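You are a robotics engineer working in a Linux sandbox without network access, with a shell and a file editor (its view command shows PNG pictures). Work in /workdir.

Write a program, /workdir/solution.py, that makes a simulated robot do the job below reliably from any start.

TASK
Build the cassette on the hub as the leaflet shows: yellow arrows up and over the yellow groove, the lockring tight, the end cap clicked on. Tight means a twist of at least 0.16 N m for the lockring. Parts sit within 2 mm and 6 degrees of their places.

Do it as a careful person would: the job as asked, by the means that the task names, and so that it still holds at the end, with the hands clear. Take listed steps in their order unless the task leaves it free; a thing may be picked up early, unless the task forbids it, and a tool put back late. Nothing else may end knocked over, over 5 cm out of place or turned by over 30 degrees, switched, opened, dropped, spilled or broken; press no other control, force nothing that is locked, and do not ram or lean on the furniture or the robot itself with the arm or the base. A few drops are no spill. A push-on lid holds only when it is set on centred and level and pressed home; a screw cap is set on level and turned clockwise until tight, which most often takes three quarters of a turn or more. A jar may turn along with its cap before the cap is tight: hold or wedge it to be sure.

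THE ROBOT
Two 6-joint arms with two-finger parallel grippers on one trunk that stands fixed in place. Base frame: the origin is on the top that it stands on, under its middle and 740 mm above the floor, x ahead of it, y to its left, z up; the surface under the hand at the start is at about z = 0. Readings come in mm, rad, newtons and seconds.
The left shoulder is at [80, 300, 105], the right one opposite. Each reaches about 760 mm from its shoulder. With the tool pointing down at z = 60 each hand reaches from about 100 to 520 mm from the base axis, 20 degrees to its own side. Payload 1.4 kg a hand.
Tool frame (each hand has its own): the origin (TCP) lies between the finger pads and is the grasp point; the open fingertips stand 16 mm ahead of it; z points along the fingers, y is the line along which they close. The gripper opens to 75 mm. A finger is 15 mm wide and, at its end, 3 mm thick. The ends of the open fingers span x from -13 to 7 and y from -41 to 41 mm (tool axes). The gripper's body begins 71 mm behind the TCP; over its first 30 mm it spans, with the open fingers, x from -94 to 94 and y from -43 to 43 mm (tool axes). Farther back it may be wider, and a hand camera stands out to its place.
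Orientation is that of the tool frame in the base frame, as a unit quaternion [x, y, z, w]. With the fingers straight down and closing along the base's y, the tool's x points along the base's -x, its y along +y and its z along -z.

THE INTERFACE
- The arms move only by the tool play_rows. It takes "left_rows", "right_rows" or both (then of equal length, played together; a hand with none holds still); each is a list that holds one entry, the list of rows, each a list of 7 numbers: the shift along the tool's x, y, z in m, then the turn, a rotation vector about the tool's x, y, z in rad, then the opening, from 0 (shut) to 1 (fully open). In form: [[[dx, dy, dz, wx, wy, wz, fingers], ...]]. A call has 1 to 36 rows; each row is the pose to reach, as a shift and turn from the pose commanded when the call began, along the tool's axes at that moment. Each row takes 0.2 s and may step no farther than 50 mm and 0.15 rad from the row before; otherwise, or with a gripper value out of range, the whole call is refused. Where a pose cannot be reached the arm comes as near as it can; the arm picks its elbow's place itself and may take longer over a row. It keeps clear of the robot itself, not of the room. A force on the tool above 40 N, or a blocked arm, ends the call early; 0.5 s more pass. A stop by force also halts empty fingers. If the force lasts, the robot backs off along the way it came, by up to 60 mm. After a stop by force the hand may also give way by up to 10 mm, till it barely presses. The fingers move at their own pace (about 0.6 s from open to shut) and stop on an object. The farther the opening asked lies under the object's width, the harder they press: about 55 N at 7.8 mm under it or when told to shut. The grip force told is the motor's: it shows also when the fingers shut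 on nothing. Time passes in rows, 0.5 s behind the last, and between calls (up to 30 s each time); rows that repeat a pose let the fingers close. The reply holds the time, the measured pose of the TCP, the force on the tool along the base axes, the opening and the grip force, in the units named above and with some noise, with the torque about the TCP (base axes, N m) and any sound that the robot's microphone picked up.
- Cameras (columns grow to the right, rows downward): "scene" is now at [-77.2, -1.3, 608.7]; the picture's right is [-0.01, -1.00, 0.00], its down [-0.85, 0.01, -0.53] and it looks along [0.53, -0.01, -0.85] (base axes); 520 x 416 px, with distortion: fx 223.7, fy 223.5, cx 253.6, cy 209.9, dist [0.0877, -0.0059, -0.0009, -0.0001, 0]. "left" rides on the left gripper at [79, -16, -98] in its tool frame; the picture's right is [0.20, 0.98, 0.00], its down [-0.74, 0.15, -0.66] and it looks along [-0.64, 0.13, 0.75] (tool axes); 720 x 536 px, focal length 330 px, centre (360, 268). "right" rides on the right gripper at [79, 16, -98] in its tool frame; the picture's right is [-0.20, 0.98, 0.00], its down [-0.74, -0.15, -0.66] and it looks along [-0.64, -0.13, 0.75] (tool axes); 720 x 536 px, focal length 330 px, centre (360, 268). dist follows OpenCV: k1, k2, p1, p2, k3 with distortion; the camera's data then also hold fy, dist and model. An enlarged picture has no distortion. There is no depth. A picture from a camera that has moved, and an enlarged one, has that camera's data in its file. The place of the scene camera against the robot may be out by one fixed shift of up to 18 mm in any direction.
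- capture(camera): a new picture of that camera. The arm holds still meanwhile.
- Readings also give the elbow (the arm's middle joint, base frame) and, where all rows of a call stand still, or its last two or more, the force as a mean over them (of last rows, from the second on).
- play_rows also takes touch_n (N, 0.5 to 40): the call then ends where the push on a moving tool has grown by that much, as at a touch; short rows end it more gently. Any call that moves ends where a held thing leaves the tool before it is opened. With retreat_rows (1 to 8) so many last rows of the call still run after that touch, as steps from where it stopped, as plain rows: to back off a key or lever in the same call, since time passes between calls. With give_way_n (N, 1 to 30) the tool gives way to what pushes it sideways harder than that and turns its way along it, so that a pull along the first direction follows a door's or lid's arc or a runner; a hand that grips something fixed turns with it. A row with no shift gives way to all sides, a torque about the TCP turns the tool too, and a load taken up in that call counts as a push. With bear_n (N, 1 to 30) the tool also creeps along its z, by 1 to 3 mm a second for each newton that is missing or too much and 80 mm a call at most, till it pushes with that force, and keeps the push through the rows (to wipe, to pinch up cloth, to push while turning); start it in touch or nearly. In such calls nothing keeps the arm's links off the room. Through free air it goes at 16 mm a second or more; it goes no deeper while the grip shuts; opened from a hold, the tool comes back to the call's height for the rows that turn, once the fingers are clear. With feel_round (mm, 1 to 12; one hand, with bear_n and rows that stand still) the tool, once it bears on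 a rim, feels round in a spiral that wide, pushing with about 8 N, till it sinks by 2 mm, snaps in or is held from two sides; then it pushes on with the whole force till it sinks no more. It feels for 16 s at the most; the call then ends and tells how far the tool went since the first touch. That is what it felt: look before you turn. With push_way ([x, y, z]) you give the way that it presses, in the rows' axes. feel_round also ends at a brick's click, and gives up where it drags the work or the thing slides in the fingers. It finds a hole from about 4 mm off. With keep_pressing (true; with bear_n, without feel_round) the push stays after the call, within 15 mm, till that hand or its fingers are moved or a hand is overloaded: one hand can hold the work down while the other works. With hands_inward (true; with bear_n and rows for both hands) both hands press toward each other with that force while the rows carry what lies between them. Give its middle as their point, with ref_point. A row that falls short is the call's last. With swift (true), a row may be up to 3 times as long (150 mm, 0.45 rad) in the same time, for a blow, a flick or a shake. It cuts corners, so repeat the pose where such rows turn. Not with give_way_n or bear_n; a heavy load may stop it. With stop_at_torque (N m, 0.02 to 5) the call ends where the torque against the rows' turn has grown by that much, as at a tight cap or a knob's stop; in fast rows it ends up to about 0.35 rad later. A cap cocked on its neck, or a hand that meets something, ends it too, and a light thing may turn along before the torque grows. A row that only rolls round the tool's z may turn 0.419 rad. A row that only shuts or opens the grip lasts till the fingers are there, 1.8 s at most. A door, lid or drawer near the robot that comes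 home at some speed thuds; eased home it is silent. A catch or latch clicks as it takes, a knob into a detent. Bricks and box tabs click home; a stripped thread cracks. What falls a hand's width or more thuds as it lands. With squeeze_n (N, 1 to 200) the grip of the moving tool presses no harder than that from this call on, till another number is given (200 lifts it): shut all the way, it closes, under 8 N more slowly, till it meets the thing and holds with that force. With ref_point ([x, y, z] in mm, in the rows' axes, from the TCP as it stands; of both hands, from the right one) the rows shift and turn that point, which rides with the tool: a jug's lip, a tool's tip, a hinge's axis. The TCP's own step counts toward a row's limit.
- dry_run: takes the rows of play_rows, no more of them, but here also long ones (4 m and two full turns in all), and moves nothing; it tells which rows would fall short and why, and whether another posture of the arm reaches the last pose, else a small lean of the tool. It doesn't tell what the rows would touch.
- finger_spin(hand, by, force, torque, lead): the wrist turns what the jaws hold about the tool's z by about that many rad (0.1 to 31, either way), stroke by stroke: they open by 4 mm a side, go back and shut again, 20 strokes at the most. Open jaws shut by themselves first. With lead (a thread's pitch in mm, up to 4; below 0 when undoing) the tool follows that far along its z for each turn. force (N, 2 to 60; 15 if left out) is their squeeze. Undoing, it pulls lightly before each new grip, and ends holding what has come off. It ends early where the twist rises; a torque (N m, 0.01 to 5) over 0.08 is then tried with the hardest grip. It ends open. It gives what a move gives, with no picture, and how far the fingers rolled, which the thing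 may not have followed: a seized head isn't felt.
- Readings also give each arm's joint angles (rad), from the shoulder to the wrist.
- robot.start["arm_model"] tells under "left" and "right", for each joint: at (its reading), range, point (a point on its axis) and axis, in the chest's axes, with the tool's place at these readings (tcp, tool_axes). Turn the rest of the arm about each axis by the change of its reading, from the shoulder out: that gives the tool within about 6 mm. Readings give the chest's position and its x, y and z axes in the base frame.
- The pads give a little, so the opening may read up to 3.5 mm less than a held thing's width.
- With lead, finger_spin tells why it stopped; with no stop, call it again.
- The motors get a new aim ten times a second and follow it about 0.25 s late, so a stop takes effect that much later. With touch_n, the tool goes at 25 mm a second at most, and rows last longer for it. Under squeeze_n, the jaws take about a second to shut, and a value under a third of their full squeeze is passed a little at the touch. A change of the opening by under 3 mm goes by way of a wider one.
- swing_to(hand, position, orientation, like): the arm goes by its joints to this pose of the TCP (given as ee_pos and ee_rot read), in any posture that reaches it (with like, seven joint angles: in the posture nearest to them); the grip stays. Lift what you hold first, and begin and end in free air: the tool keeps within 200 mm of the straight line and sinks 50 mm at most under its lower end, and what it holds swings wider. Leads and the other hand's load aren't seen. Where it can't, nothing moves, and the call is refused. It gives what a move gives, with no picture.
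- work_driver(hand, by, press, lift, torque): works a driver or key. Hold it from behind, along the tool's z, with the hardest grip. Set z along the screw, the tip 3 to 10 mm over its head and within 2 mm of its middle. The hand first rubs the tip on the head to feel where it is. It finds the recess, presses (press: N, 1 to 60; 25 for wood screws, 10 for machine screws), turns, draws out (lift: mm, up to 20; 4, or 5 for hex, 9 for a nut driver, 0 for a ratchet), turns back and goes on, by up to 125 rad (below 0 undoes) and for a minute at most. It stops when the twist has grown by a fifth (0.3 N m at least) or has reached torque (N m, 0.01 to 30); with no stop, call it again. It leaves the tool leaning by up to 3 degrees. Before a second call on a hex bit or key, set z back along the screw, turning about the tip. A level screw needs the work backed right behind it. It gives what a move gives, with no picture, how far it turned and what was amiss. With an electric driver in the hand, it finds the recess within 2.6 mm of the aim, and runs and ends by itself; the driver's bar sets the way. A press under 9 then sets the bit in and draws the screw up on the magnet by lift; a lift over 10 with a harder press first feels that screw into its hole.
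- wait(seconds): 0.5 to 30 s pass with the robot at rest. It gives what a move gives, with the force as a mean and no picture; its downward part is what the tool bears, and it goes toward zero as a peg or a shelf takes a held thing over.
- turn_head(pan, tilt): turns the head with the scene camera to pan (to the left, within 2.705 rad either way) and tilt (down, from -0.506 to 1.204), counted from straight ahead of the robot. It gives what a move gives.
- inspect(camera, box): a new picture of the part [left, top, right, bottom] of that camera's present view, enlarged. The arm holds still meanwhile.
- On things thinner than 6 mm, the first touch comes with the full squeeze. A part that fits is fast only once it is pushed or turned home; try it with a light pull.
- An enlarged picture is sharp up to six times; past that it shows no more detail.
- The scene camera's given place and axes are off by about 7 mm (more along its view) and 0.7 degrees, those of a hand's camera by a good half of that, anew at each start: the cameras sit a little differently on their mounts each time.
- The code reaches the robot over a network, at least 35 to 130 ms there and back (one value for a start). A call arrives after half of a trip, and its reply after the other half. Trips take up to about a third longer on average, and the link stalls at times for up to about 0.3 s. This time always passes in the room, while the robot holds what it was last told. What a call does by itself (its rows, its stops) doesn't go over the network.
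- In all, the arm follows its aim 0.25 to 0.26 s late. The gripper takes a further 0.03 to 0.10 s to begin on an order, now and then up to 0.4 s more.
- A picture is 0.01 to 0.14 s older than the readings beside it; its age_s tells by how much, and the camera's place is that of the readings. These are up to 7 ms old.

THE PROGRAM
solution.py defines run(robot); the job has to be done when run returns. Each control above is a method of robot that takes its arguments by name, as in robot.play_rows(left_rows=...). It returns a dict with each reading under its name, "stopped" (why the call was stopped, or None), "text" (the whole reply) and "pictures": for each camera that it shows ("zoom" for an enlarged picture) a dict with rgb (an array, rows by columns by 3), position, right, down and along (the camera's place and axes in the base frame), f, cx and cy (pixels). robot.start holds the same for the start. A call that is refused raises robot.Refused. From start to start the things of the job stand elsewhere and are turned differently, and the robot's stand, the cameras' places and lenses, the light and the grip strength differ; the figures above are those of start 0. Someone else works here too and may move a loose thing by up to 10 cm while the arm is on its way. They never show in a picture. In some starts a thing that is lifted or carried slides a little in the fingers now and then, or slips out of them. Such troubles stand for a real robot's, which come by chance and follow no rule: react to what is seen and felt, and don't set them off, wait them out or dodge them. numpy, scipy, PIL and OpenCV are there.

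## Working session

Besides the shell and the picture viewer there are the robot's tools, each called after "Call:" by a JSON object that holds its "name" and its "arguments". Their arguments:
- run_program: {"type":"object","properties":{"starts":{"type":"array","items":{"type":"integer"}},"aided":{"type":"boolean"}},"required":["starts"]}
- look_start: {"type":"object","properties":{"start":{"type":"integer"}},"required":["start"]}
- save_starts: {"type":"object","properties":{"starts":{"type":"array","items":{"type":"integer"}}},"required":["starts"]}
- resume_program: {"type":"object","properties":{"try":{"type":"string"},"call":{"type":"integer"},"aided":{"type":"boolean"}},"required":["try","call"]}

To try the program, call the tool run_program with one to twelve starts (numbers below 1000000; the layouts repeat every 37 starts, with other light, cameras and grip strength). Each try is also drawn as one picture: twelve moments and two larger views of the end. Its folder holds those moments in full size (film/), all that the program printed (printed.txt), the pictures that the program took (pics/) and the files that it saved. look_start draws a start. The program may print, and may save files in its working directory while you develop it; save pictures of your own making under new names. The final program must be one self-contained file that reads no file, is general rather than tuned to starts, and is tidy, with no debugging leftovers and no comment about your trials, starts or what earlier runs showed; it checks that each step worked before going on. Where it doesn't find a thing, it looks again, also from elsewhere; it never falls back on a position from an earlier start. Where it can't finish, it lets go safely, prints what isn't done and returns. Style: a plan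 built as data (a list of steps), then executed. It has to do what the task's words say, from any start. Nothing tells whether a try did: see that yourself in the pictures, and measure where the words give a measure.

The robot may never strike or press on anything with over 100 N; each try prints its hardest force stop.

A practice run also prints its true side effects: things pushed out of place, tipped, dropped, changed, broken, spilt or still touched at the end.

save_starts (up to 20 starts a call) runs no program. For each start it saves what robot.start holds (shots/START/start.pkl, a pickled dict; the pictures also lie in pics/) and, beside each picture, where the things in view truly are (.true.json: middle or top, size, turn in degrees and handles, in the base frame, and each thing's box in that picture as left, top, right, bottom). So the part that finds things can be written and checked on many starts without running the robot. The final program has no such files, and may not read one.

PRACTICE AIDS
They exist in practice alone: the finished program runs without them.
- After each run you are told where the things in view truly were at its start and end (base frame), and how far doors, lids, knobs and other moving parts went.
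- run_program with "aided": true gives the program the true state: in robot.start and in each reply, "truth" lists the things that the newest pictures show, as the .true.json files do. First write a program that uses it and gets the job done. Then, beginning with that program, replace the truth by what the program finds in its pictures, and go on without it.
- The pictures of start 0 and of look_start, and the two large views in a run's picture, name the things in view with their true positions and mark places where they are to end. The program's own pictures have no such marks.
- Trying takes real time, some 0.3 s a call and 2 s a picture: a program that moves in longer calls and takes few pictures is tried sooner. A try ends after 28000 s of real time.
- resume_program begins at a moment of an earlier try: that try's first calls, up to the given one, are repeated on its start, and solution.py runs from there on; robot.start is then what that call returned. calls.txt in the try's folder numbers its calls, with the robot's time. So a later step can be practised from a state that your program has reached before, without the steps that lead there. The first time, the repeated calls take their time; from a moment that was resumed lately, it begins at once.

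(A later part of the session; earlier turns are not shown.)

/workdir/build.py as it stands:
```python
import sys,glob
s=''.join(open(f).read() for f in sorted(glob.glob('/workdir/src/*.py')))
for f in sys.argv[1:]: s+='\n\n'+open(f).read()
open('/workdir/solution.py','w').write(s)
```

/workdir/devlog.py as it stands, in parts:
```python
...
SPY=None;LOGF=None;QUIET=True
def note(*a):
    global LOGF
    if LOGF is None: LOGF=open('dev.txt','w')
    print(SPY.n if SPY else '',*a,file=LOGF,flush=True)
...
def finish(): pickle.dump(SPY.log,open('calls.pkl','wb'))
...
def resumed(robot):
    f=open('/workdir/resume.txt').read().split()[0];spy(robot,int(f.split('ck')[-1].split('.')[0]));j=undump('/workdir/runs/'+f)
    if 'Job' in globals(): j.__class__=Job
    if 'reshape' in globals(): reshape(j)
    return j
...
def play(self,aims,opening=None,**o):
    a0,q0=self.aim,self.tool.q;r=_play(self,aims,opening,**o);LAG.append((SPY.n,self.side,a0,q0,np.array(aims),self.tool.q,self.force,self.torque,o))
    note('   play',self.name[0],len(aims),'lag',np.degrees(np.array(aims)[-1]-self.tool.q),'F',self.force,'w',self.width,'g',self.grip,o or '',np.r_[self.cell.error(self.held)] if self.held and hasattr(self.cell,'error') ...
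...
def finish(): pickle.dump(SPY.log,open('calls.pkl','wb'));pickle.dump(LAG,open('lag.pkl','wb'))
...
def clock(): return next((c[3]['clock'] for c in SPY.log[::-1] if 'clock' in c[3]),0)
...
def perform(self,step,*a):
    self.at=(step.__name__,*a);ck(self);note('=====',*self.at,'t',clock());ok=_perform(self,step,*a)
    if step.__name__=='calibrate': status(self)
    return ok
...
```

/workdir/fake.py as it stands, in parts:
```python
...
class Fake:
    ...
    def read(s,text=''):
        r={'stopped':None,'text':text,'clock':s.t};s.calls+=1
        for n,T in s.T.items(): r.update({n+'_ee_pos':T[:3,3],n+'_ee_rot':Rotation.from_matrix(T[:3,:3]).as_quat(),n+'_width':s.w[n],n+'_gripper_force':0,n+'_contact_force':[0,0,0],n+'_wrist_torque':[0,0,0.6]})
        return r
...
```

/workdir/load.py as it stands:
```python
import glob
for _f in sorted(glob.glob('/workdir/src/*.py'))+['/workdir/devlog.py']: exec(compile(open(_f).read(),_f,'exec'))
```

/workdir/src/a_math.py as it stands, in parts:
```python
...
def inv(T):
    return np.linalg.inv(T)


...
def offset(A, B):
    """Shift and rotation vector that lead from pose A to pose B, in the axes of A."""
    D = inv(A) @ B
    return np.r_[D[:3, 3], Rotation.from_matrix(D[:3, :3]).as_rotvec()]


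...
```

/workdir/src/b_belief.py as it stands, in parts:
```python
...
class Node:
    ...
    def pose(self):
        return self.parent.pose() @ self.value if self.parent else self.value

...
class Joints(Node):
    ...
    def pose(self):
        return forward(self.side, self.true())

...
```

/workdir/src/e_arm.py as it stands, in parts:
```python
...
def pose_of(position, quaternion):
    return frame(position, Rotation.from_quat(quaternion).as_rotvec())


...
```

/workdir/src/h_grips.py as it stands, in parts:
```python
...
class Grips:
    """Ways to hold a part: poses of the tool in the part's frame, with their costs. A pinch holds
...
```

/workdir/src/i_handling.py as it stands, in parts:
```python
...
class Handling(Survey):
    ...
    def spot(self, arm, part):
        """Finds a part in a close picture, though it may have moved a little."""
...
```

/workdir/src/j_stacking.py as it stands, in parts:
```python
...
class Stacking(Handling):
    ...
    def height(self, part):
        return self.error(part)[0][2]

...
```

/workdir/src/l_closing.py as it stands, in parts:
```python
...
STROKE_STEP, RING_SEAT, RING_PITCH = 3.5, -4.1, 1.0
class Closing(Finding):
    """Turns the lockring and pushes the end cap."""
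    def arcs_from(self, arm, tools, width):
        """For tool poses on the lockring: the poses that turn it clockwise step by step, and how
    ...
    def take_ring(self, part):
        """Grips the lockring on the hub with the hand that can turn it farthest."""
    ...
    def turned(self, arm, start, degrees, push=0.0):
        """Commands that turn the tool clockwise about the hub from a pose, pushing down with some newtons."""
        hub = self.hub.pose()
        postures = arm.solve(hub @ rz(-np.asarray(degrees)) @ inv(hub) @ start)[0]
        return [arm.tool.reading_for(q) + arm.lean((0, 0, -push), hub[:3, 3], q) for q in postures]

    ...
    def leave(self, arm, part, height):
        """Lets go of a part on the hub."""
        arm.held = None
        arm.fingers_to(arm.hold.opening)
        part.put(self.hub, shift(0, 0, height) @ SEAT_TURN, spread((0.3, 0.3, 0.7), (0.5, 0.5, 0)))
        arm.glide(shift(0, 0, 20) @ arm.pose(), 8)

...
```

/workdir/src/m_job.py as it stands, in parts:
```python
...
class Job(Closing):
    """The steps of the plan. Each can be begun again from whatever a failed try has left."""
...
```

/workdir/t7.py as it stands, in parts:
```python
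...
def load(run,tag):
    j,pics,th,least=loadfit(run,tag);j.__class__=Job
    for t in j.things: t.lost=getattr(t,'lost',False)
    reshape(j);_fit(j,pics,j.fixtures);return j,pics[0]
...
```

View /workdir/runs/027_start47/film.png

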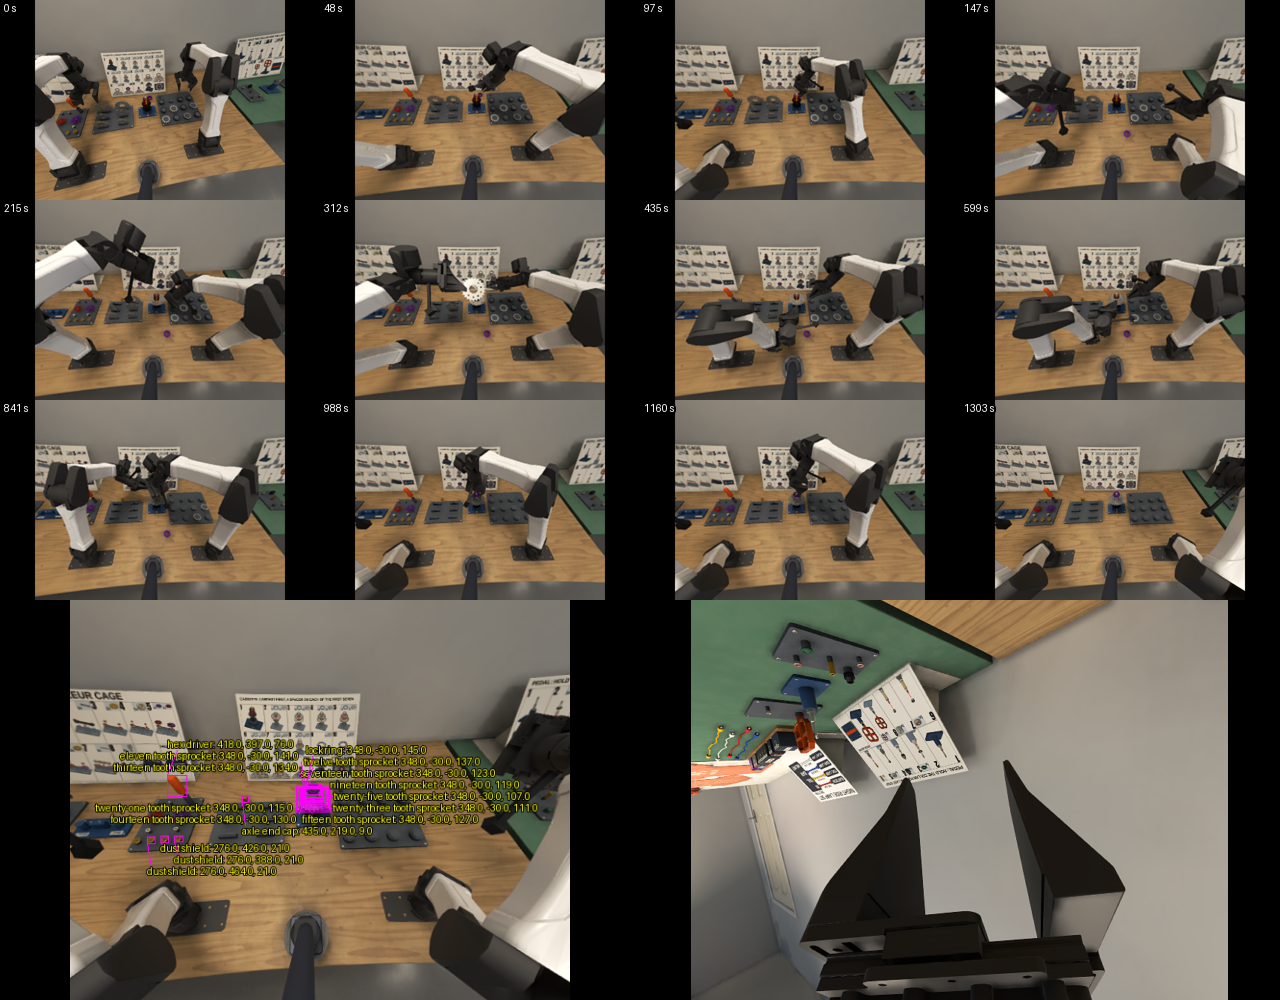

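```bash
cd /workdir; for s in 44 47 51 53 59 67; do echo == $s; grep -E "STROKE" runs/027_start$s/dev.txt | sed -E 's/np\.float64\(([-0-9.]+)\)/\1/g; s/np\.(True|False)_/\1/; s/([0-9]\.[0-9]{2})[0-9]+/\1/g' | awk '{printf "%s %s p%s %s %s h%s | ", $1,substr($3,1,1),$4,$5,$6,$8; if ($6 ~ /True/) {for(i=9;i<=NF;i++) printf "%s",$i; printf " | "}}'; echo; done; echo; sed -n '/^74 /,/^82 /p' runs/027_start44/dev.txt | cut -c1-200 | head -5; awk '$1>=64 && $1<=84' runs/027_start44/dev.txt | grep -v REJECTED | cut -c1-200
```

```text
== 44
758 r p3 (122.22, False) h-1.63 | 772 r p3 (122.06, False) h-1.50 | 787 r p3 (122.27, False) h-1.87 | 803 r p3 (122.40, False) h-2.20 | 818 r p0 (121.84, False) h-2.53 | 833 r p0 (122.25, False) h-2.96 | 849 r p0 (122.37, False) h-3.26 | 862 r p0 (122.33, False) h-3.66 | 884 r p0 (93.19, False) h-3.99 | 904 r p0 (1.66, False) h-4.18 | 922 r p0 (0.38, True) h-4.21 | [-0.11,-0.05,0.35,0.47,0.37,0.4,-0.23] | 944 r p0 (0.18, False) h-4.19 | 964 r p0 (0.64, False) h-4.24 | 982 r p0 (0.67, False) h-4.21 | 1001 r p0 (0.68, False) h-4.17 | 1021 r p0 (0.86, False) h-4.22 | 1043 r p0 (0.61, False) h-4.20 | 1062 r p0 (0.48, False) h-4.16 | 1083 r p0 (0.14, True) h-4.14 | [-0.02,0.02,0.54,0.54,0.47,0.37,0.03] | 1105 r p0 (0.37, True) h-4.11 | [-0.11,-0.06,0.44,0.46,0.44,0.32,-0.05] | 
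== 47
610 r p3 (104.42, False) h0.23 | 623 r p3 (114.83, False) h-1.47 | 642 r p3 (114.71, False) h-1.92 | 658 r p3 (115.09, False) h-2.21 | 678 r p0 (115.13, False) h-2.53 | 695 r p0 (115.07, False) h-2.86 | 721 r p0 (115.23, False) h-3.18 | 738 r p0 (114.82, False) h-3.48 | 753 r p0 (114.98, False) h-3.83 | 778 r p0 (48.65, False) h-4.11 | 798 r p0 (4.29, True) h-4.24 | [0.1,0.03,-0.09,0.0,0.46,0.66,0.01] | 815 r p0 (0.22, True) h-4.19 | [-0.01,-0.07,-0.07,-0.05,0.49,0.67,0.04] | 
== 51
645 r p3 (104.95, False) h-0.20 | 659 r p3 (125.57, False) h-1.65 | 674 r p3 (125.60, False) h-2.00 | 694 r p0 (125.67, False) h-2.30 | 708 r p0 (125.60, False) h-2.66 | 725 r p0 (125.71, False) h-3.03 | 747 r p0 (125.37, False) h-3.35 | 763 r p0 (125.58, False) h-3.68 | 782 r p0 (101.56, False) h-4.04 | 800 r p0 (2.45, True) h-4.30 | [0.0,0.1,0.04,-0.04,0.05,0.61,0.14] | 820 r p0 (3.08, False) h-4.26 | 838 r p0 (0.27, True) h-4.23 | [0.04,0.04,-0.09,-0.15,-0.01,0.57,0.0] | 856 r p0 (0.30, True) h-4.19 | [0.11,0.09,-0.05,0.06,0.49,0.73,-0.01] | 
== 53
589 r p3 (108.34, False) h-0.48 | 610 r p3 (125.47, False) h-1.60 | 629 r p3 (125.54, False) h-1.94 | 643 r p0 (125.42, False) h-2.34 | 660 r p0 (125.32, False) h-2.68 | 675 r p0 (125.64, False) h-3.02 | 689 r p0 (125.45, False) h-3.39 | 703 r p0 (125.58, False) h-3.73 | 722 r p0 (91.26, False) h-4.04 | 742 r p0 (2.09, False) h-4.28 | 761 r p0 (0.25, True) h-4.20 | [-0.07,-0.05,0.52,0.47,0.45,0.15,-0.08] | 780 r p0 (0.60, False) h-4.20 | 801 r p0 (0.34, True) h-4.30 | [-0.2,-0.02,0.27,0.47,0.1,0.07,0.01] | 820 r p0 (0.32, False) h-4.34 | 838 r p0 (0.59, True) h-4.27 | [0.07,0.01,-0.13,-0.05,0.51,0.55,0.02] | 857 r p0 (0.37, True) h-4.23 | [-0.05,-0.04,0.48,0.51,0.51,0.35,0.04] | 
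== 59
734 r p3 (108.12, False) h-1.50 | 746 r p3 (104.54, False) h-1.45 | 759 r p3 (104.58, False) h-1.82 | 773 r p3 (104.59, False) h-2.13 | 788 r p0 (104.36, False) h-2.42 | 801 r p0 (104.52, False) h-2.70 | 817 r p0 (104.91, False) h-2.94 | 830 r p0 (104.67, False) h-3.21 | 843 r p0 (104.60, False) h-3.47 | 856 r p0 (104.80, False) h-3.78 | 874 r p0 (21.51, False) h-4.10 | 892 r p0 (0.23, True) h-4.18 | [-0.06,-0.06,-0.06,-0.02,0.5,0.55,-0.01] | 910 r p0 (0.18, True) h-4.15 | [0.01,-0.01,-0.09,-0.03,0.43,0.58,0.04] | 
== 67
578 r p3 (90.83, False) h0.58 | 595 l p3 (118.68, False) h-0.68 | 612 l p3 (118.44, False) h-1.87 | 626 l p3 (118.45, False) h-2.26 | 642 l p0 (118.31, False) h-2.58 | 658 l p0 (118.47, False) h-2.88 | 675 l p0 (118.61, False) h-3.11 | 692 l p0 (118.46, False) h-3.55 | 707 l p0 (118.52, False) h-3.87 | 729 r p0 (42.91, False) h-4.01 | 751 r p0 (2.09, False) h-4.26 | 770 r p0 (0.63, False) h-4.17 | 792 l p0 (1.03, False) h-4.35 | 814 r p0 (0.43, False) h-4.34 | 835 r p0 (0.86, False) h-4.19 | 857 r p0 (1.09, True) h-4.18 | [-0.22,-0.15,0.09,0.34,0.38,0.5,-0.28] | 883 l p0 (0.85, False) h-4.30 | 907 r p0 (1.01, False) h-4.27 | 928 r p0 (0.99, False) h-4.22 | 949 r p0 (0.91, True) h-4.20 | [-0.13,-0.16,0.26,0.29,0.26,0.47,0.0] | 973 r p0 (0.54, True) h-4.19 | [-0.2,-0.18,0.17,0.16,0.3,0.46,-0.09] | 

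74    play r 2 lag [ 3.58  1.31 -0.36 -9.11 -9.27 -1.99] F [-23.7 -11.    7.5] w 7.2 g 34.8 {'squeeze_n': 25} 
75    play r 2 lag [  4.     1.06  -0.37  -7.85 -10.25  -2.48] F [-25.4 -13.2   5.7] w 31.0 g 0.1  
76    play r 5 lag [ 1.31 -1.01 -2.3  -5.65 -8.52 -3.37] F [-10.1  -4.1 -11.3] w 33.0 g 4.1  
76 TROUBLE clear_away the end cap is not where it was ['stand_up', 'take', 'grasp']
76 WITHDRAW after the end cap is not where it was ['perform', 'clear_away', 'stand_up', 'take', 'grasp']
64    play r 2 lag [ 1.55  1.64  0.67 -6.4  -1.94 -0.43] F [-15.6  -3.3   9.6] w 18.0 g 23.5 {'squeeze_n': 25} 
65    play r 2 lag [ 1.54  1.51  0.61 -5.94 -2.89 -1.04] F [-16.6  -3.3   9.8] w 32.0 g 0.0  
66    play r 1 lag [ 1.74  1.36  0.37 -6.66 -3.83 -1.38] F [-20.2  -5.2   9.1] w 31.8 g 0.1  
67    play r 1 lag [ 2.    1.12  0.31 -7.54 -4.68 -1.46] F [-18.6  -2.9   8.8] w 32.0 g 0.1  
68    play r 1 lag [ 2.46  1.16  0.02 -8.05 -5.03 -1.08] F [-18.5  -6.2   5.6] w 31.8 g 0.0  
69    play r 2 lag [ 2.49  1.44 -0.29 -7.68 -4.86 -0.89] F [-19.4  -3.8   7.2] w 18.2 g 25.5 {'squeeze_n': 25} 
70    play r 2 lag [ 2.89  1.29 -0.24 -6.98 -5.44 -1.42] F [-18.8  -6.6   6.1] w 31.8 g 0.1  
71    play r 1 lag [ 3.39  1.31 -0.56 -7.06 -6.39 -1.58] F [-24.5  -8.9   5.6] w 31.5 g 0.1  
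72    play r 1 lag [ 3.65  1.15 -0.55 -7.7  -7.68 -2.11] F [-25.1  -6.9   2.8] w 31.2 g 0.1  
73    play r 1 lag [ 3.88  1.11 -0.68 -8.15 -8.88 -2.63] F [-27.6 -12.7   8.3] w 31.2 g 0.0  
74    play r 2 lag [ 3.58  1.31 -0.36 -9.11 -9.27 -1.99] F [-23.7 -11.    7.5] w 7.2 g 34.8 {'squeeze_n': 25} 
75    play r 2 lag [  4.     1.06  -0.37  -7.85 -10.25  -2.48] F [-25.4 -13.2   5.7] w 31.0 g 0.1  
76    play r 5 lag [ 1.31 -1.01 -2.3  -5.65 -8.52 -3.37] F [-10.1  -4.1 -11.3] w 33.0 g 4.1  
76 TROUBLE clear_away the end cap is not where it was ['stand_up', 'take', 'grasp']
76 WITHDRAW after the end cap is not where it was ['perform', 'clear_away', 'stand_up', 'take', 'grasp']
76 >> withdraw t 135.1
77    play r 2 lag [ 1.39 -0.81 -2.32 -5.72 -8.09 -2.76] F [-8.  -5.3 -7.6] w 37.2 g 2.2  
78    play r 5 lag [-0.21 -0.47 -0.14 -0.2  -0.57 -0.41] F [-0.1 -0.3 -1.8] w 37.0 g 0.0  
78 >> find end cap t 137.8
78 >> examine end cap  t 137.8
79    play r 6 lag [-0.49  0.1   0.01  0.25 -0.08 -0.31] F [ 1.  -2.5  1.6] w 7.8 g 0.2  
80 fit ['rightx1.0'] OK hub q0.55 d1.5/0.3 tray q0.64 d1.4/0.3 rack q0.67 d2.2/0.3 t0.4
80 >> identify right end cap  t 139.7
81 fit ['rightx5.5'] OK end cap q0.55 d0.9/1.4 t0.4
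81 fit ['rightx5.5'] OK end cap q0.47 d1.7/0.7 t0.3
81 fit ['rightx5.5'] OK end cap q0.35 d5.1/24.6 t0.5
81 fit ['rightx5.5'] OK end cap q0.40 d2.2/1.6 t0.7
81 fit ['rightx5.5'] OK end cap q0.35 d3.7/1.7 t0.5
81 IDENT end cap seed [ 246.05 -383.13    1.59] (array([ 246.83, -383.14,    1.14]), array([0.02, 0.01, 1.  ]), 'yaw', 0, 'unread', False)
81 >> stand_up end cap t 139.7
81 >> take right end cap  t 139.7
82    play r 5 lag [ 0.63 -0.64  0.44 -0.3   0.02  0.34] F [-1.2 -0.4 -0.1] w 31.8 g 0.1  
83 fit ['rightx1.0'] OK hub q0.55 d1.0/0.3 tray q0.61 d1.5/0.3 rack q0.63 d1.4/0.3 t0.9
84 fit ['rightx6.0'] OK end cap q0.48 d0.9/0.3 t0.4
```

```bash
cd /workdir; awk '$1>=138 && $1<=162' runs/027_start47/dev.txt | cut -c1-220; echo; awk '$1>=520 && $1<=550' runs/027_start59/dev.txt | grep -v "   play" | cut -c1-220;  echo; sed -n '/===== mount 11/,/===== screw/p' runs/027_start59/dev.txt | sed -n '/>> thread/,$p' | cut -c1-220
```

```text
138 fit ['leftx2.8'] OK 23-tooth  q0.48 d0.7/0.2 t0.3
139    play l 9 lag [-0.14  0.08 -0.03 -0.02 -0.   -0.46] F [ 0.7 -0.4  0.4] w 21.6 g 0.1  
140 fit ['leftx1.0'] OK hub q0.47 d1.2/0.2 tray q0.49 d1.6/0.2 rack q0.57 d0.9/0.2 t0.6
141 fit ['leftx2.7'] OK 23-tooth  q0.42 d0.1/0.1 rack q0.52 d0.1/0.0 t0.5
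142    play l 4 lag [ 0.24  0.04  0.21 -0.4   0.19  0.45] F [2.4 0.5 1.8] w 21.6 g 0.1  
143 fit ['leftx2.4'] OK 23-tooth  q0.42 d0.9/0.2 rack q0.64 d1.0/0.2 t0.3
144    play l 5 lag [ 0.09  0.2   0.41 -0.61  0.34  0.35] F [-0.6  0.5  0.9] w 21.6 g 0.2  
145    play l 1 lag [ 0.05  0.3   0.12 -0.39  0.27  0.3 ] F [6.1 1.8 1.8] w 21.6 g 0.0  
146    play l 2 lag [ 0.1   0.18  0.04 -0.25  0.27  0.38] F [0.7 0.  0.2] w 1.2 g 50.7 {'squeeze_n': 200} 
147    play l 5 lag [ 0.2  -0.63 -0.52  0.09  0.32  0.54] F [-1.3  0.1 -2.3] w 1.2 g 51.2  
147 >> pass_on 23-tooth sprocket  t 254.8
147 >> hand_over 23-tooth sprocket    t 254.8
148    play l 26 lag [ 0.03 -0.37  0.36 -1.37 -0.28  0.36] F [-0.3  0.8 -0.5] w 1.2 g 50.6  
149 fit ['leftx1.0'] OK hub q0.72 d3.0/0.4 rack q0.82 d2.6/0.4 t0.4
150 fit ['leftx2.2'] OK 23-tooth  q0.45 d0.7/0.4 t0.2
151 STOPPED play_rows stopped in row 9 (right hand): the held thing left the tool; the commanded pose is now the measured one
151   text: stopped in row 9 (right hand): the held thing left the tool; the commanded pose is now the measured one
151    play r 29 lag [ -2.51  -3.35  39.67 -94.27 -39.82 -84.46] F [1.9 3.  2.2] w 21.6 g 0.1  
152    play r 25 lag [-0.26  0.    0.36 -0.51 -0.28 -0.03] F [-0.6 -0.1  3.5] w 21.6 g 0.1  
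153 fit ['rightx1.0'] OK rack q0.68 d6.5/0.9 t0.3
154 fit ['rightx2.5'] OK 23-tooth  q0.47 d5.6/1.4 t0.2
155    play r 12 lag [ 0.1   0.31 -0.16 -0.58  0.26  0.48] F [ 0.9 -0.9 -1.7] w 21.6 g 0.0  
156 fit ['rightx1.0'] OK  t0.1
157 fit ['rightx2.5'] OK 23-tooth  q0.56 d1.2/0.2 t0.2
158    play r 5 lag [ 0.06  0.28 -0.25 -0.01  0.41 -0.11] F [-1.1 -3.1 -2.9] w 21.6 g 0.1  
159 fit ['rightx2.3'] OK 23-tooth  q0.53 d0.2/0.1 t0.2
160    play r 5 lag [-0.03  0.15 -0.6   0.97  0.08 -0.69] F [-0.8 -1.2 -0.4] w 21.6 g 0.1  
161    play r 2 lag [-0.02  0.25 -0.08 -0.08  0.12 -0.32] F [-0.9 -1.2  0.7] w 1.2 g 51.4 {'squeeze_n': 200} 
162    play l 2 lag [ 0.11 -0.55  0.4  -1.97 -0.29  0.46] F [0.  0.4 0.9] w 21.2 g 0.1  

520 fit ['rightx1.0'] OK tray q0.60 d1.4/0.3 t0.3
521 fit ['rightx3.4'] OK 14-tooth  q0.53 d0.6/0.3 tray q0.55 d0.4/0.1 t0.5
523 fit ['rightx3.0'] OK 14-tooth  q0.57 d1.1/0.3 tray q0.52 d1.2/0.3 t0.6
526 >> bring right 14-tooth sprocket t 827.9
528 fit ['leftx1.0'] OK hub q0.65 d2.3/0.3 freehub q0.54 d2.1/0.3 tray q0.63 d3.2/0.3 rack q0.77 d1.6/0.3 t1.0
529 STOPPED play_rows stopped in row 11 (right hand): the held thing left the tool; the commanded pose is now the measured one
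529   text: stopped in row 11 (right hand): the held thing left the tool; the commanded pose is now the measured one
529 TROUBLE mount the 14-tooth sprocket is not where it was ['thread_on', 'bring', 'go', 'travel', 'follow', 'play', 'play']
529 WITHDRAW after the 14-tooth sprocket is not where it was ['perform', 'mount', 'thread_on', 'bring', 'go', 'travel', 'follow', 'play', 'play']
529 >> withdraw t 842.7
531 >> lies_on_hub 14-tooth sprocket t 845.6
531 >> find 14-tooth sprocket t 845.6
531 >> examine 14-tooth sprocket  t 845.6
533 fit ['rightx1.0'] OK hub q0.64 d2.1/0.4 freehub q0.70 d1.5/0.4 tray q0.72 d1.9/0.4 rack q0.77 d2.7/0.4 t0.7
533 >> identify right 14-tooth sprocket  t 849.9
534 fit ['rightx4.9'] OK 14-tooth  q0.50 d1.4/1.3 t0.4
534 fit ['rightx4.9'] OK 14-tooth  q0.50 d1.5/0.6 t0.3
534 fit ['rightx4.9'] REJECTED 14-tooth  q0.21 d0.0/0.0 t0.3
534 >> read_arrow  14-tooth sprocket t 849.9
534 fit ['rightx4.9'] OK 14-tooth  q0.49 d0.1/0.0 t0.1
534 fit ['rightx4.9'] OK 14-tooth  q0.55 d0.1/0.0 t0.1
534 << read_arrow True
534 IDENT 14-tooth sprocket seed [ 317.23 -561.2    20.41] (array([ 318.34, -561.93,   20.27]), array([ 0.34, -0.17,  0.93]), 'yaw', 131, 'unread', False)
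534 << lies_on_hub False
534 >> take right 14-tooth sprocket  t 849.9
536 fit ['rightx1.0'] OK tray q0.73 d1.0/0.3 t0.7
537 fit ['rightx3.4'] OK 14-tooth  q0.54 d1.0/0.2 t0.2
539 fit ['rightx3.0'] OK 14-tooth  q0.56 d1.1/0.1 t0.2
549 >> bring right 14-tooth sprocket t 884.1

685 >> thread right 11-tooth sprocket t 1051.9
686    play r 3 lag [ 0.19 -0.4   0.38 -0.34  0.27  0.46] F [ 0.5 -0.5  0.5] w 47.8 g 21.4  [ 0.91  0.08 19.09  0.14 -0.32 -0.02]
687    play r 3 lag [ 0.31 -0.43  0.31 -0.22  0.21  0.54] F [1.  1.4 0.9] w 47.8 g 21.5  [ 0.02  0.71  5.14  0.08 -0.03 -0.09]
688 fit ['leftx4.4'] OK 11-tooth  q0.51 d1.0/0.2 freehub q0.26 d0.1/0.0 t0.3
688 WATCH 11-tooth sprocket [ 0.02  0.71  5.14  0.08 -0.03 -0.09] -> [-0.9   0.11  5.03  0.12 -0.02  0.07] dG [-0.06 -0.   -0.02  0.15 -0.09 -0.01]
689    play r 6 lag [0.41 0.3  1.15 0.85 0.24 0.34] F [3.7 0.1 6.3] w 47.9 g 21.2  [ 0.49 -0.67 -0.84 -0.17  0.44 -0.15]
691 fit ['leftx4.5', 'rightx3.6'] OK 11-tooth  q0.53 d1.3/2.5 freehub q0.43 d0.1/0.0 t1.0
691 WATCH 11-tooth sprocket [ 0.49 -0.67 -0.84 -0.17  0.44 -0.15] -> [-0.39  0.34 -0.49 -1.49 -1.7  -0.23] dG [-0.39  0.35 -0.26 -1.55 -2.35 -0.02]
691 >> let_down right 11-tooth sprocket t 1057.8
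692    play r 1 lag [0.27 0.17 1.45 0.81 0.12 0.17] F [-0.1 -0.2  5.3] w 47.8 g 21.6  [-0.9  -0.02 -0.66  0.05  0.15 -0.07]
693    play r 2 lag [0.52 0.07 0.32 0.64 0.44 0.29] F [-0.7  1.   0. ] w 58.8 g 0.0  
694    play r 4 lag [ 0.58  0.12 -0.41  0.52  0.33  0.25] F [-0.5 -1.4 -2. ] w 58.8 g 0.1  
694 >> seated 11-tooth sprocket left  t 1062.0
695 fit ['leftx4.5'] REJECTED 11-tooth  q0.19 d0.0/0.0 freehub q0.32 d0.0/0.0 t0.1
695 << seated False
695 >> seated 11-tooth sprocket right  t 1062.0
696 fit ['rightx3.8'] REJECTED 11-tooth  q0.30 d0.0/0.0 freehub q0.32 d0.0/0.0 t0.4
696 << seated False
696 >> press 11-tooth sprocket   t 1062.0
697    play r 5 lag [ 0.27  0.01 -0.19  0.47  0.01  0.08] F [-0.2  1.5 -2. ] w 38.8 g 0.0  
698 fit ['rightx1.0'] OK freehub q0.48 d0.1/0.2 tray q0.62 d0.8/0.2 t0.6
699 fit ['rightx3.8'] OK freehub q0.37 d0.7/0.1 t0.2
700    play r 1 lag [ 0.36  0.06 -0.22  0.46  0.11  0.25] F [-1.6  0.7 -4. ] w 38.8 g 0.0  
701    play r 6 lag [ 0.58 -0.21  0.49 -0.15  0.27  0.38] F [ 0.8 -0.5  2.4] w 38.8 g 0.1  
702    play r 20 lag [0.39 0.76 1.8  3.34 0.08 0.32] F [0.4 0.1 6.2] w 38.9 g 0.1  
703    play r 8 lag [ 0.08 -0.46  0.18  0.21  0.05  0.1 ] F [-0.5 -0.7 -1. ] w 38.8 g 0.0  
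703 >> seated 11-tooth sprocket right  t 1074.6
704 fit ['rightx3.9'] REJECTED 11-tooth  q0.36 d0.0/0.0 freehub q0.32 d0.0/0.0 t0.5
704 << seated False
704 >> seated 11-tooth sprocket scene  t 1074.6
705 fit ['scenex6.0'] OK 11-tooth  q0.41 d0.8/0.5 freehub q0.56 d0.2/0.1 t0.2
705 << seated True
705 CHECKPOINT
705 ===== screw_on lockring t 1074.6
```

```bash
cd /workdir; cat > t8.py <<'EOF'
exec(open('load.py').read())
for s in sys.argv[1:]:
    L=pickle.load(open(f'runs/{s}/calls.pkl','rb'));print('==',s);free=[]
    for i,(n,k,a,r,t) in enumerate(L):
        if 'stop_at_torque' in a:
            h='left' if 'left_rows' in a else 'right';P=lambda r:pose_of(r[h+'_ee_pos'],r[h+'_ee_rot'])
            if not r['stopped']: free.append('%s%.2f/%.2f'%(h[0],r[h+'_wrist_torque'][2],L[i+1][3][h+'_wrist_torque'][2]));continue
            T0=P(L[i-1][3]);o=''
            for m in range(i-1,i+11):
                q=L[m][3]
                if 'clock' not in q or q[h+'_width']>44: break
                o+=' %.1f:%.2f'%(-np.degrees(Rotation.from_matrix(P(q)[:3,:3]@T0[:3,:3].T).as_rotvec()[2]),q[h+'_wrist_torque'][2])
            print(n,h[0],'g%.0f w%.1f'%(r[h+'_gripper_force'],r[h+'_width']),o,'F',np.round(L[m-2][3][h+'_contact_force']))
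    print('  free',*free)
EOF
python t8.py 027_start{44,47,51,53,59,67}
```

```text
== 027_start44
878 r g43 w38.0  -0.0:0.03 93.1:-0.09 93.1:-0.03 94.8:0.26 96.0:0.30 97.6:0.33 98.9:0.28 98.9:-0.06 F [-3. -1.  0.]
898 r g43 w38.5  -0.0:-0.13 1.9:-0.13 2.0:-0.11 3.1:0.18 4.1:0.35 5.9:0.38 7.2:0.39 7.2:-0.05 F [ 3. -5.  4.]
916 r g44 w38.5  -0.0:-0.08 0.6:-0.11 0.6:-0.05 1.6:0.35 2.2:0.47 3.7:0.37 5.6:0.40 5.5:-0.23 F [ 0. -2.  2.]
938 r g45 w38.5  -0.0:0.00 0.2:-0.06 0.3:-0.01 1.8:0.20 3.9:0.11 4.7:0.22 5.6:0.31 5.5:0.03 F [ 1. -1.  2.]
958 r g43 w38.5  -0.0:0.05 0.6:-0.08 0.6:-0.05 3.1:0.14 3.7:0.12 4.3:0.28 5.2:0.38 4.9:0.12 F [ 1. -2.  0.]
976 r g45 w38.2  -0.0:0.01 0.6:-0.16 0.7:-0.07 2.6:0.11 3.6:0.20 4.8:0.25 5.6:0.34 5.2:-0.05 F [-1. -2.  1.]
995 r g44 w38.5  -0.0:-0.02 0.7:-0.06 0.7:-0.04 1.8:0.41 4.5:0.10 5.2:0.14 6.0:0.30 5.9:-0.06 F [ 1. -2.  2.]
1015 r g43 w38.5  -0.0:0.03 0.8:-0.12 0.8:-0.06 2.7:0.16 3.8:0.14 4.7:0.18 5.6:0.39 5.3:-0.09 F [ 0. -1.  2.]
1037 r g43 w38.5  -0.0:-0.01 0.8:-0.08 0.8:-0.02 2.1:0.31 3.7:0.17 5.3:0.31 6.2:0.24 6.0:0.00 F [-1.  0. -1.]
1056 r g46 w38.5  -0.0:0.03 0.7:-0.11 0.8:-0.07 2.6:0.13 3.7:0.15 5.2:0.22 5.7:0.38 5.6:-0.06 F [-1. -2.  1.]
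1077 r g44 w38.5  -0.0:0.06 0.3:-0.02 0.3:0.02 1.1:0.54 2.0:0.54 3.8:0.47 5.6:0.37 5.5:0.03 F [ 0. -2.  2.]
1099 r g44 w38.5  -0.0:0.04 0.2:-0.11 0.1:-0.06 1.5:0.44 2.2:0.46 3.4:0.44 5.8:0.32 5.6:-0.05 F [-0. -3.  2.]
  free r0.07/0.09 r0.02/-0.01 r0.03/-0.01 r0.06/-0.01 r0.04/0.03 r0.09/0.02 r0.07/0.04 r0.15/0.03
== 027_start47
772 r g43 w38.0  -0.0:0.02 48.8:-0.16 48.9:-0.09 50.4:0.21 51.7:0.22 52.9:0.24 54.3:0.24 54.2:-0.08 F [ 2. -0.  2.]
794 r g44 w38.4  -0.0:0.03 4.3:-0.09 4.3:0.00 5.4:0.46 5.6:0.66 5.2:0.01 F [4. 1. 2.]
811 r g44 w38.4  -0.0:-0.07 0.1:-0.07 0.2:-0.05 1.0:0.49 1.3:0.67 1.1:0.04 F [ 2. -1.  1.]
  free r0.11/-0.02 r0.03/0.03 r0.11/-0.03 r0.08/0.07 r0.07/0.02 r0.06/-0.05 r0.09/0.02 r0.10/-0.05 r0.04/0.00
== 027_start51
776 r g40 w38.0  -0.0:0.01 101.7:-0.11 101.7:-0.05 103.3:0.18 104.5:0.33 106.1:0.26 107.2:0.22 106.9:-0.07 F [-0. -3.  0.]
797 r g40 w38.6  -0.0:0.04 2.8:-0.04 2.9:0.05 3.6:0.61 3.3:0.14 F [ 3. -0.  2.]
814 r g38 w38.0  -0.0:0.03 2.9:-0.20 2.9:-0.11 5.1:0.35 5.4:0.44 6.8:0.30 8.7:0.41 8.4:-0.01 F [ 4. -0.  1.]
835 r g41 w38.3  -0.0:-0.09 0.4:-0.15 0.6:-0.01 1.2:0.57 0.9:0.00 F [-3. -4. -0.]
852 r g40 w38.3  -0.0:0.09 0.3:-0.05 0.3:0.06 1.3:0.49 1.6:0.73 1.3:-0.01 F [3. 0. 2.]
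  free r0.08/0.03 r0.08/-0.01 r0.07/-0.01 r0.05/-0.05 r0.03/-0.01 r0.02/0.01 r0.07/0.00 r0.02/-0.02
== 027_start53
716 r g42 w38.1  -0.0:0.01 90.9:-0.12 90.9:-0.12 92.0:0.21 93.4:0.25 95.1:0.26 96.4:0.26 96.2:-0.13 F [ 0. -2.  0.]
736 r g42 w38.7  -0.0:-0.05 2.2:-0.18 2.2:-0.07 3.8:0.29 5.2:0.12 7.4:0.08 8.2:0.15 8.2:-0.23 F [2. 0. 1.]
755 r g42 w38.9  -0.0:0.00 0.4:-0.07 0.4:-0.05 1.1:0.52 2.7:0.47 3.8:0.45 6.4:0.15 6.3:-0.08 F [ 0. -1. -1.]
774 r g0 w30.8  -0.0:0.19 0.6:-0.03 0.9:0.03 2.0:0.30 2.8:0.41 5.0:0.10 7.2:0.18 7.1:-0.01 F [ 0. -1.  3.]
795 r g43 w38.9  -0.0:0.08 0.3:-0.20 0.3:-0.02 1.6:0.27 2.9:0.47 5.2:0.10 7.2:0.07 7.1:0.01 F [1. 0. 2.]
814 r g42 w38.9  -0.0:0.02 0.3:-0.05 0.3:0.03 1.6:0.19 2.5:0.39 4.9:0.13 6.8:0.06 6.8:-0.06 F [0. 0. 2.]
834 r g43 w38.9  -0.0:0.01 0.6:-0.13 0.6:-0.05 1.6:0.51 2.6:0.55 2.3:0.02 F [2. 0. 0.]
851 r g42 w38.9  -0.0:0.04 0.3:-0.05 0.3:-0.04 1.4:0.48 2.2:0.51 3.6:0.51 5.5:0.35 5.3:0.04 F [ 3. -0.  1.]
  free r0.10/-0.04 r0.12/-0.01 r0.08/-0.02 r0.09/0.03 r0.08/0.05 r0.07/-0.01 r0.05/0.00 r0.11/-0.02
== 027_start59
868 r g40 w38.1  -0.0:0.05 21.6:-0.11 21.6:-0.02 22.7:0.31 24.1:0.24 25.3:0.28 27.0:0.34 26.8:-0.05 F [-1. -2.  2.]
888 r g41 w38.1  -0.0:-0.06 0.6:-0.06 0.5:-0.02 1.4:0.50 2.1:0.55 1.7:-0.01 F [ 0. -3.  4.]
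906 r g41 w38.2  -0.0:-0.01 0.2:-0.09 0.2:-0.03 1.2:0.43 1.7:0.58 1.2:0.04 F [-1. -3.  0.]
  free r0.05/-0.06 r0.00/-0.03 r0.03/0.00 r0.06/0.00 r0.14/-0.04 r0.06/-0.04 r-0.10/-0.05 r0.05/-0.08 r0.12/-0.06 r0.03/-0.05
== 027_start67
723 r g41 w38.2  -0.0:0.00 42.9:-0.25 43.0:-0.09 44.4:0.27 45.6:0.30 47.1:0.27 48.3:0.31 47.9:-0.04 F [ 2. -0.  1.]
745 r g40 w38.4  -0.0:-0.17 2.2:-0.22 2.2:-0.19 3.6:0.20 4.5:0.21 5.7:0.34 7.0:0.32 6.6:-0.08 F [ 1. -0.  1.]
764 r g41 w38.6  -0.0:-0.10 0.6:-0.21 0.7:-0.12 2.5:0.11 4.1:0.19 5.0:0.33 6.4:0.24 6.2:0.09 F [2. 1. 1.]
786 l g40 w38.6  -0.0:-0.09 0.8:-0.30 0.8:-0.15 2.7:0.27 3.7:0.19 4.8:0.22 6.1:0.28 5.9:-0.21 F [ 1. -2.  2.]
808 r g41 w38.6  -0.0:0.00 0.6:-0.16 0.7:-0.11 2.9:0.13 4.2:0.38 5.3:0.33 6.3:0.45 6.0:0.04 F [-1. -2. -0.]
829 r g40 w38.6  -0.0:0.05 0.9:-0.12 0.9:-0.13 2.6:0.16 4.1:0.18 4.8:0.20 6.4:0.38 6.1:-0.05 F [ 1. -1.  1.]
851 r g39 w38.4  -0.0:-0.01 1.1:-0.22 1.1:-0.15 2.4:0.09 3.7:0.34 5.1:0.38 6.1:0.50 5.7:-0.28 F [ 2. -0.  3.]
877 l g39 w38.4  -0.0:-0.15 0.8:-0.18 1.1:-0.20 2.6:0.19 3.7:0.28 4.6:0.37 5.6:0.44 5.4:-0.06 F [-1. -4.  2.]
901 r g40 w38.6  -0.0:-0.10 1.2:-0.14 1.2:-0.16 2.9:0.17 3.8:0.26 5.1:0.42 6.2:0.44 6.0:0.05 F [2. 0. 2.]
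922 r g38 w38.4  -0.0:-0.10 1.0:-0.18 1.2:-0.24 2.6:0.14 4.2:0.38 5.2:0.32 6.2:0.36 6.0:-0.02 F [ 3. -1.  1.]
943 r g40 w38.6  -0.0:0.03 0.9:-0.13 0.9:-0.16 3.0:0.26 3.8:0.29 4.8:0.26 6.1:0.47 5.9:0.00 F [3. 0. 2.]
967 r g40 w38.6  -0.0:0.12 0.5:-0.20 0.5:-0.18 2.6:0.17 3.9:0.16 4.9:0.30 6.2:0.46 5.9:-0.09 F [ 4. -1.  4.]
  free r0.06/0.05 l0.13/0.05 l0.05/-0.01 l0.06/0.06 l0.09/-0.03 l0.08/0.05 l0.09/0.02 l0.04/0.04 l0.06/0.02
```

```bash
cd /workdir; grep -n "===== screw" runs/027_start67/dev.txt; ls runs/027_start67/ck5*; cat shots/0/pics/*right.true.json | head -c 600; cat > x11.py <<'EOF'
def yaw(arm):
    r=SPY.capture(camera=arm.name);T=r.get('truth') or []
    T=T if isinstance(T,list) else [v for v in T.values()]
    s=[t for t in T if 'lockring' in str(t)[:200]]
    if not hasattr(yaw,'n'): yaw.n=1;note('TRUTH',s or str(T)[:1500])
    try: return next(v for k,v in s[0].items() if 'turn' in k or 'yaw' in k)
    except Exception: return None
def turn_of(j,start,arm): hub=j.hub.pose();return -np.degrees(offset(hub,arm.pose()@inv(start)@hub)[5])
STOPS=[0]
def stroke(self,arm,push):
    start=arm.pose();y0=yaw(arm)
    count=int(np.clip(self.arcs_from(arm,start[None],arm.hold.opening)[1][0]-3,4,36))
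    aims=self.turned(arm,start,STROKE_STEP*np.arange(count+1),push);arm.play(aims[:1])
    stopped=arm.play(aims[1:],stop_at_torque=0.23)['stopped'];here=arm.pose()
    o='%s g%.0f w%.1f ring %s | %.1f:%.2f:%s'%(arm.name[0],arm.grip,arm.width,y0,turn_of(self,start,arm),arm.torque[2],yaw(arm))
    if stopped:
        STOPS[0]+=1
        for lead in (0,3,4.5,6,7.5,9,11,13):
            arm.play(self.turned(arm,here,[lead,lead]));o+=' %.1f:%.2f:%s'%(turn_of(self,start,arm),arm.torque[2],yaw(arm))
            if arm.torque[2]>0.55: break
    arm.play([arm.tool.q]);print(o,'rel %.2f:%s'%(arm.torque[2],yaw(arm)))
    return turn_of(self,start,arm)*(not stopped),bool(stopped) and STOPS[0]>2
Closing.stroke=stroke
def undo(j):
    part=j.parts['lockring'];arm=j.take_ring(part);start=arm.pose();o='UNDO ring %s w%.1f'%(yaw(arm),arm.width)
    for lead in (0,1.5,3,4.5,6,7.5,9,11):
        arm.play(j.turned(arm,start,[-lead,-lead]));o+=' %.1f:%.2f:%s'%(turn_of(j,start,arm),arm.torque[2],yaw(arm))
    arm.play([arm.tool.q]);print(o);j.leave(arm,part,j.height(part));j.spot(arm,part)
def run(robot):
    j=resumed(robot);t=time.time()
    try:
        print(j.perform(Job.screw_on,'lockring'));undo(j)
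        init=Grips.__init__
        def hard(s,*a,**k): init(s,*a,**k);s.squeeze=200
        Grips.__init__=hard;STOPS[0]=0
        print(j.perform(Job.screw_on,'lockring'));undo(j)
    finally: finish();print('real',round(time.time()-t),'clock',clock())
EOF
```

```text
827:546 ===== screw_on lockring t 837.4
runs/027_start67/ck502.pkl
runs/027_start67/ck524.pkl
runs/027_start67/ck546.pkl
{"time_s": 0.0, "things": [{"name": "twenty-five tooth sprocket", "centre": [387.0, 243.0, 61.0], "size": [105.0, 105.0, 2.0], "yaw": 90.0, "tilt": 91, "foot_top_z": [8.0, 113.0]}, {"name": "cassette spacer", "centre": [256.0, -210.0, 25.0], "size": [43.0, 42.0, 2.0], "yaw": -90.0, "tilt": 0, "foot_top_z": [24.0, 27.0]}, {"name": "twenty-three tooth sprocket", "centre": [388.0, 128.0, 57.0], "size": [97.0, 97.0, 2.0], "yaw": 90.0, "tilt": 90, "foot_top_z": [7.0, 106.0]}, {"name": "cassette spacer", "centre": [256.0, -350.0, 25.0], "size": [43.0, 42.0, 2.0], "yaw": -90.0, "tilt": 0, "foot_top_z
```

```bash
cd /workdir; python - <<'EOF'
s=open('x11.py').read()
a=s.index('def yaw');b=s.index('def turn_of')
s=s[:a]+'''def dig(o):
    if isinstance(o,dict):
        if o.get('name')=='lockring': return o
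        o=list(o.values())
    if isinstance(o,(list,tuple)): return next((x for x in map(dig,o) if x),None)
def yaw(arm):
    for cam in (arm.name,'scene'):
        T=SPY.capture(camera=cam).get('truth');s=dig(T)
        if not hasattr(yaw,'n'): yaw.n=1;note('TRUTH',s or str(T)[:1500])
        if s: return '%g'%s.get('yaw',999)
'''+s[b:]
open('x11.py','w').write(s)
EOF
echo 027_start67/ck546.pkl > resume.txt; python build.py devlog.py x11.py; python -c "import solution"
```

```text
(no output)
```

Call:
{"name": "resume_program", "arguments": {"try": "027_start67", "call": 546, "aided": true}}

```text
start 67: the program crashed; ended at 1248 s after 359 calls; force stops 0; side effects: none; picture: runs/028_start67/film.png
truly, at the start (base frame, mm): twenty-five tooth sprocket middle [387.0, 243.0, 61.0], turned 90.0 degrees; cassette spacer middle [256.0, -210.0, 25.0], turned -90.0 degrees; twenty-three tooth sprocket middle [388.0, 128.0, 57.0], turned 90.0 degrees; cassette spacer middle [256.0, -350.0, 25.0], turned -90.0 degrees; twenty-one tooth sprocket middle [333.0, 128.0, 53.0], turned 90.0 degrees; cassette spacer middle [328.0, -140.0, 25.0], turned -90.0 degrees; nineteen tooth sprocket middle [278.0, 243.0, 49.0], turned 90.0 degrees; cassette spacer middle [328.0, -280.0, 25.0], turned -90.0 degrees; seventeen tooth sprocket middle [333.0, 243.0, 44.0], turned 90.0 degrees; cassette spacer middle [400.0, -140.0, 25.0], turned -90.0 degrees; fifteen tooth sprocket middle [278.0, 128.0, 40.0], turned 90.0 degrees; cassette spacer middle [400.0, -280.0, 25.0], turned -90.0 degrees; fourteen tooth sprocket middle [328.0, -210.0, 25.0], turned -122.0 degrees; cassette spacer middle [400.0, -350.0, 25.0], turned -90.0 degrees; thirteen tooth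 sprocket middle [256.0, -140.0, 25.0], turned -99.0 degrees; twelve tooth sprocket middle [328.0, -350.0, 26.0], turned -76.0 degrees
truly, at the end (base frame, mm): twenty-five tooth sprocket middle [348.0, -30.0, 107.0], turned -90.0 degrees; twenty-three tooth sprocket middle [348.0, -30.0, 111.0], turned -90.0 degrees; twenty-one tooth sprocket middle [348.0, -30.0, 115.0], turned -90.0 degrees; nineteen tooth sprocket middle [348.0, -30.0, 119.0], turned -90.0 degrees; cassette spacer middle [348.0, -30.0, 121.0], turned -100.0 degrees; seventeen tooth sprocket middle [348.0, -30.0, 123.0], turned -90.0 degrees; fifteen tooth sprocket middle [348.0, -30.0, 126.0], turned -91.0 degrees; fourteen tooth sprocket middle [348.0, -30.0, 130.0], turned -91.0 degrees; cassette spacer middle [348.0, -30.0, 132.0], turned -51.0 degrees; thirteen tooth sprocket middle [348.0, -30.0, 134.0], turned -89.0 degrees; twelve tooth sprocket middle [348.0, -30.0, 137.0], turned -89.0 degrees; eleven tooth sprocket middle [348.0, -30.0, 141.0], turned -89.0 degrees; lockring middle [348.0, -30.0, 145.0], turned -110.0 degrees; axle end cap middle [162.0, -83.0, 8.0], turned -23.0 degrees; hex driver middle [418.0, 397.0, 76.0], turned -90.0 degrees; leaflet middle [604.0, 52.0, 133.0], turned -89.0 degrees
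r g22 w38.6 ring -120 | 91.0:0.08:149 rel 0.02:149
l g40 w38.6 ring 150 | 118.3:0.11:32 rel 0.03:32
l g40 w38.4 ring 32 | 118.4:0.09:-86 rel 0.05:-86
l g41 w38.2 ring -89 | 118.6:0.14:152 rel 0.06:152
l g41 w38.2 ring 155 | 118.4:0.13:37 rel -0.01:37
l g41 w38.4 ring 38 | 118.7:0.07:-80 rel -0.03:-80
l g40 w38.9 ring -80 | 118.3:0.16:162 rel 0.00:162
l g41 w38.2 ring 158 | 118.5:0.12:39 rel 0.02:39
l g41 w38.2 ring 41 | 118.1:0.09:-76 rel 0.04:-76
r g41 w38.6 ring -76 | 35.3:-0.15:-112 35.3:-0.09:-112 36.6:0.22:-113 38.1:0.20:-114 39.5:0.26:-115 41.0:0.26:-117 42.7:0.29:-118 44.2:0.41:-120 45.7:0.39:-120 rel -0.04:-120
l g38 w38.2 ring -120 | 1.8:-0.25:-119 1.8:-0.16:-119 3.0:0.32:-120 4.0:0.49:-120 5.2:0.42:-120 6.7:0.47:-120 7.6:0.53:-120 9.1:0.92:-120 rel -0.08:-120
r g38 w38.2 ring -120 | 1.4:-0.25:-117 1.4:-0.08:-117 3.0:0.26:-119 4.0:0.43:-120 5.1:0.43:-120 6.7:0.43:-120 7.7:0.65:-120 rel 0.09:-120
r g39 w38.2 ring -120 | 1.1:-0.21:-118 1.3:-0.17:-118 2.5:0.15:-120 3.6:0.27:-120 4.7:0.36:-120 5.6:0.33:-120 7.1:0.59:-120 rel -0.02:-120
True
UNDO ring -120 w38.4 -0.1:-0.15:-120 -1.2:-0.26:-118 -2.3:-0.22:-117 -3.6:-0.31:-116 -5.1:-0.37:-115 -6.4:-0.26:-113 -8.1:-0.25:-112 -10.3:-0.23:-110
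real 822 clock 1247.7
Traceback (most recent call last):
  File "solution.py", line 2630, in run
    print(j.perform(Job.screw_on,'lockring'));undo(j)
                                              ~~~~^^^
  File "solution.py", line 2626, in undo
    arm.play([arm.tool.q]);print(o);j.leave(arm,part,j.height(part));j.spot(arm,part)
                                    ~~~~~~~^^^^^^^^^^^^^^^^^^^^^^^^^
  File "solution.py", line 2264, in leave
    arm.glide(shift(0, 0, 20) @ arm.pose(), 8)
    ~~~~~~~~~^^^^^^^^^^^^^^^^^^^^^^^^^^^^^^^^^
  File "solution.py", line 1055, in glide
    return self.play(self.aims_for([between(here, goal, (k + 1) / count) for k in range(count)]), opening, **options)
                     ~~~~~~~~~~~~~^^^^^^^^^^^^^^^^^^^^^^^^^^^^^^^^^^^^^^^^^^^^^^^^^^^^^^^^^^^^^^
  File "solution.py", line 1047, in aims_for
    raise Trouble(f"the {self.name} arm does not reach far enough")
<run_path>.Trouble: the right arm does not reach far enough
```

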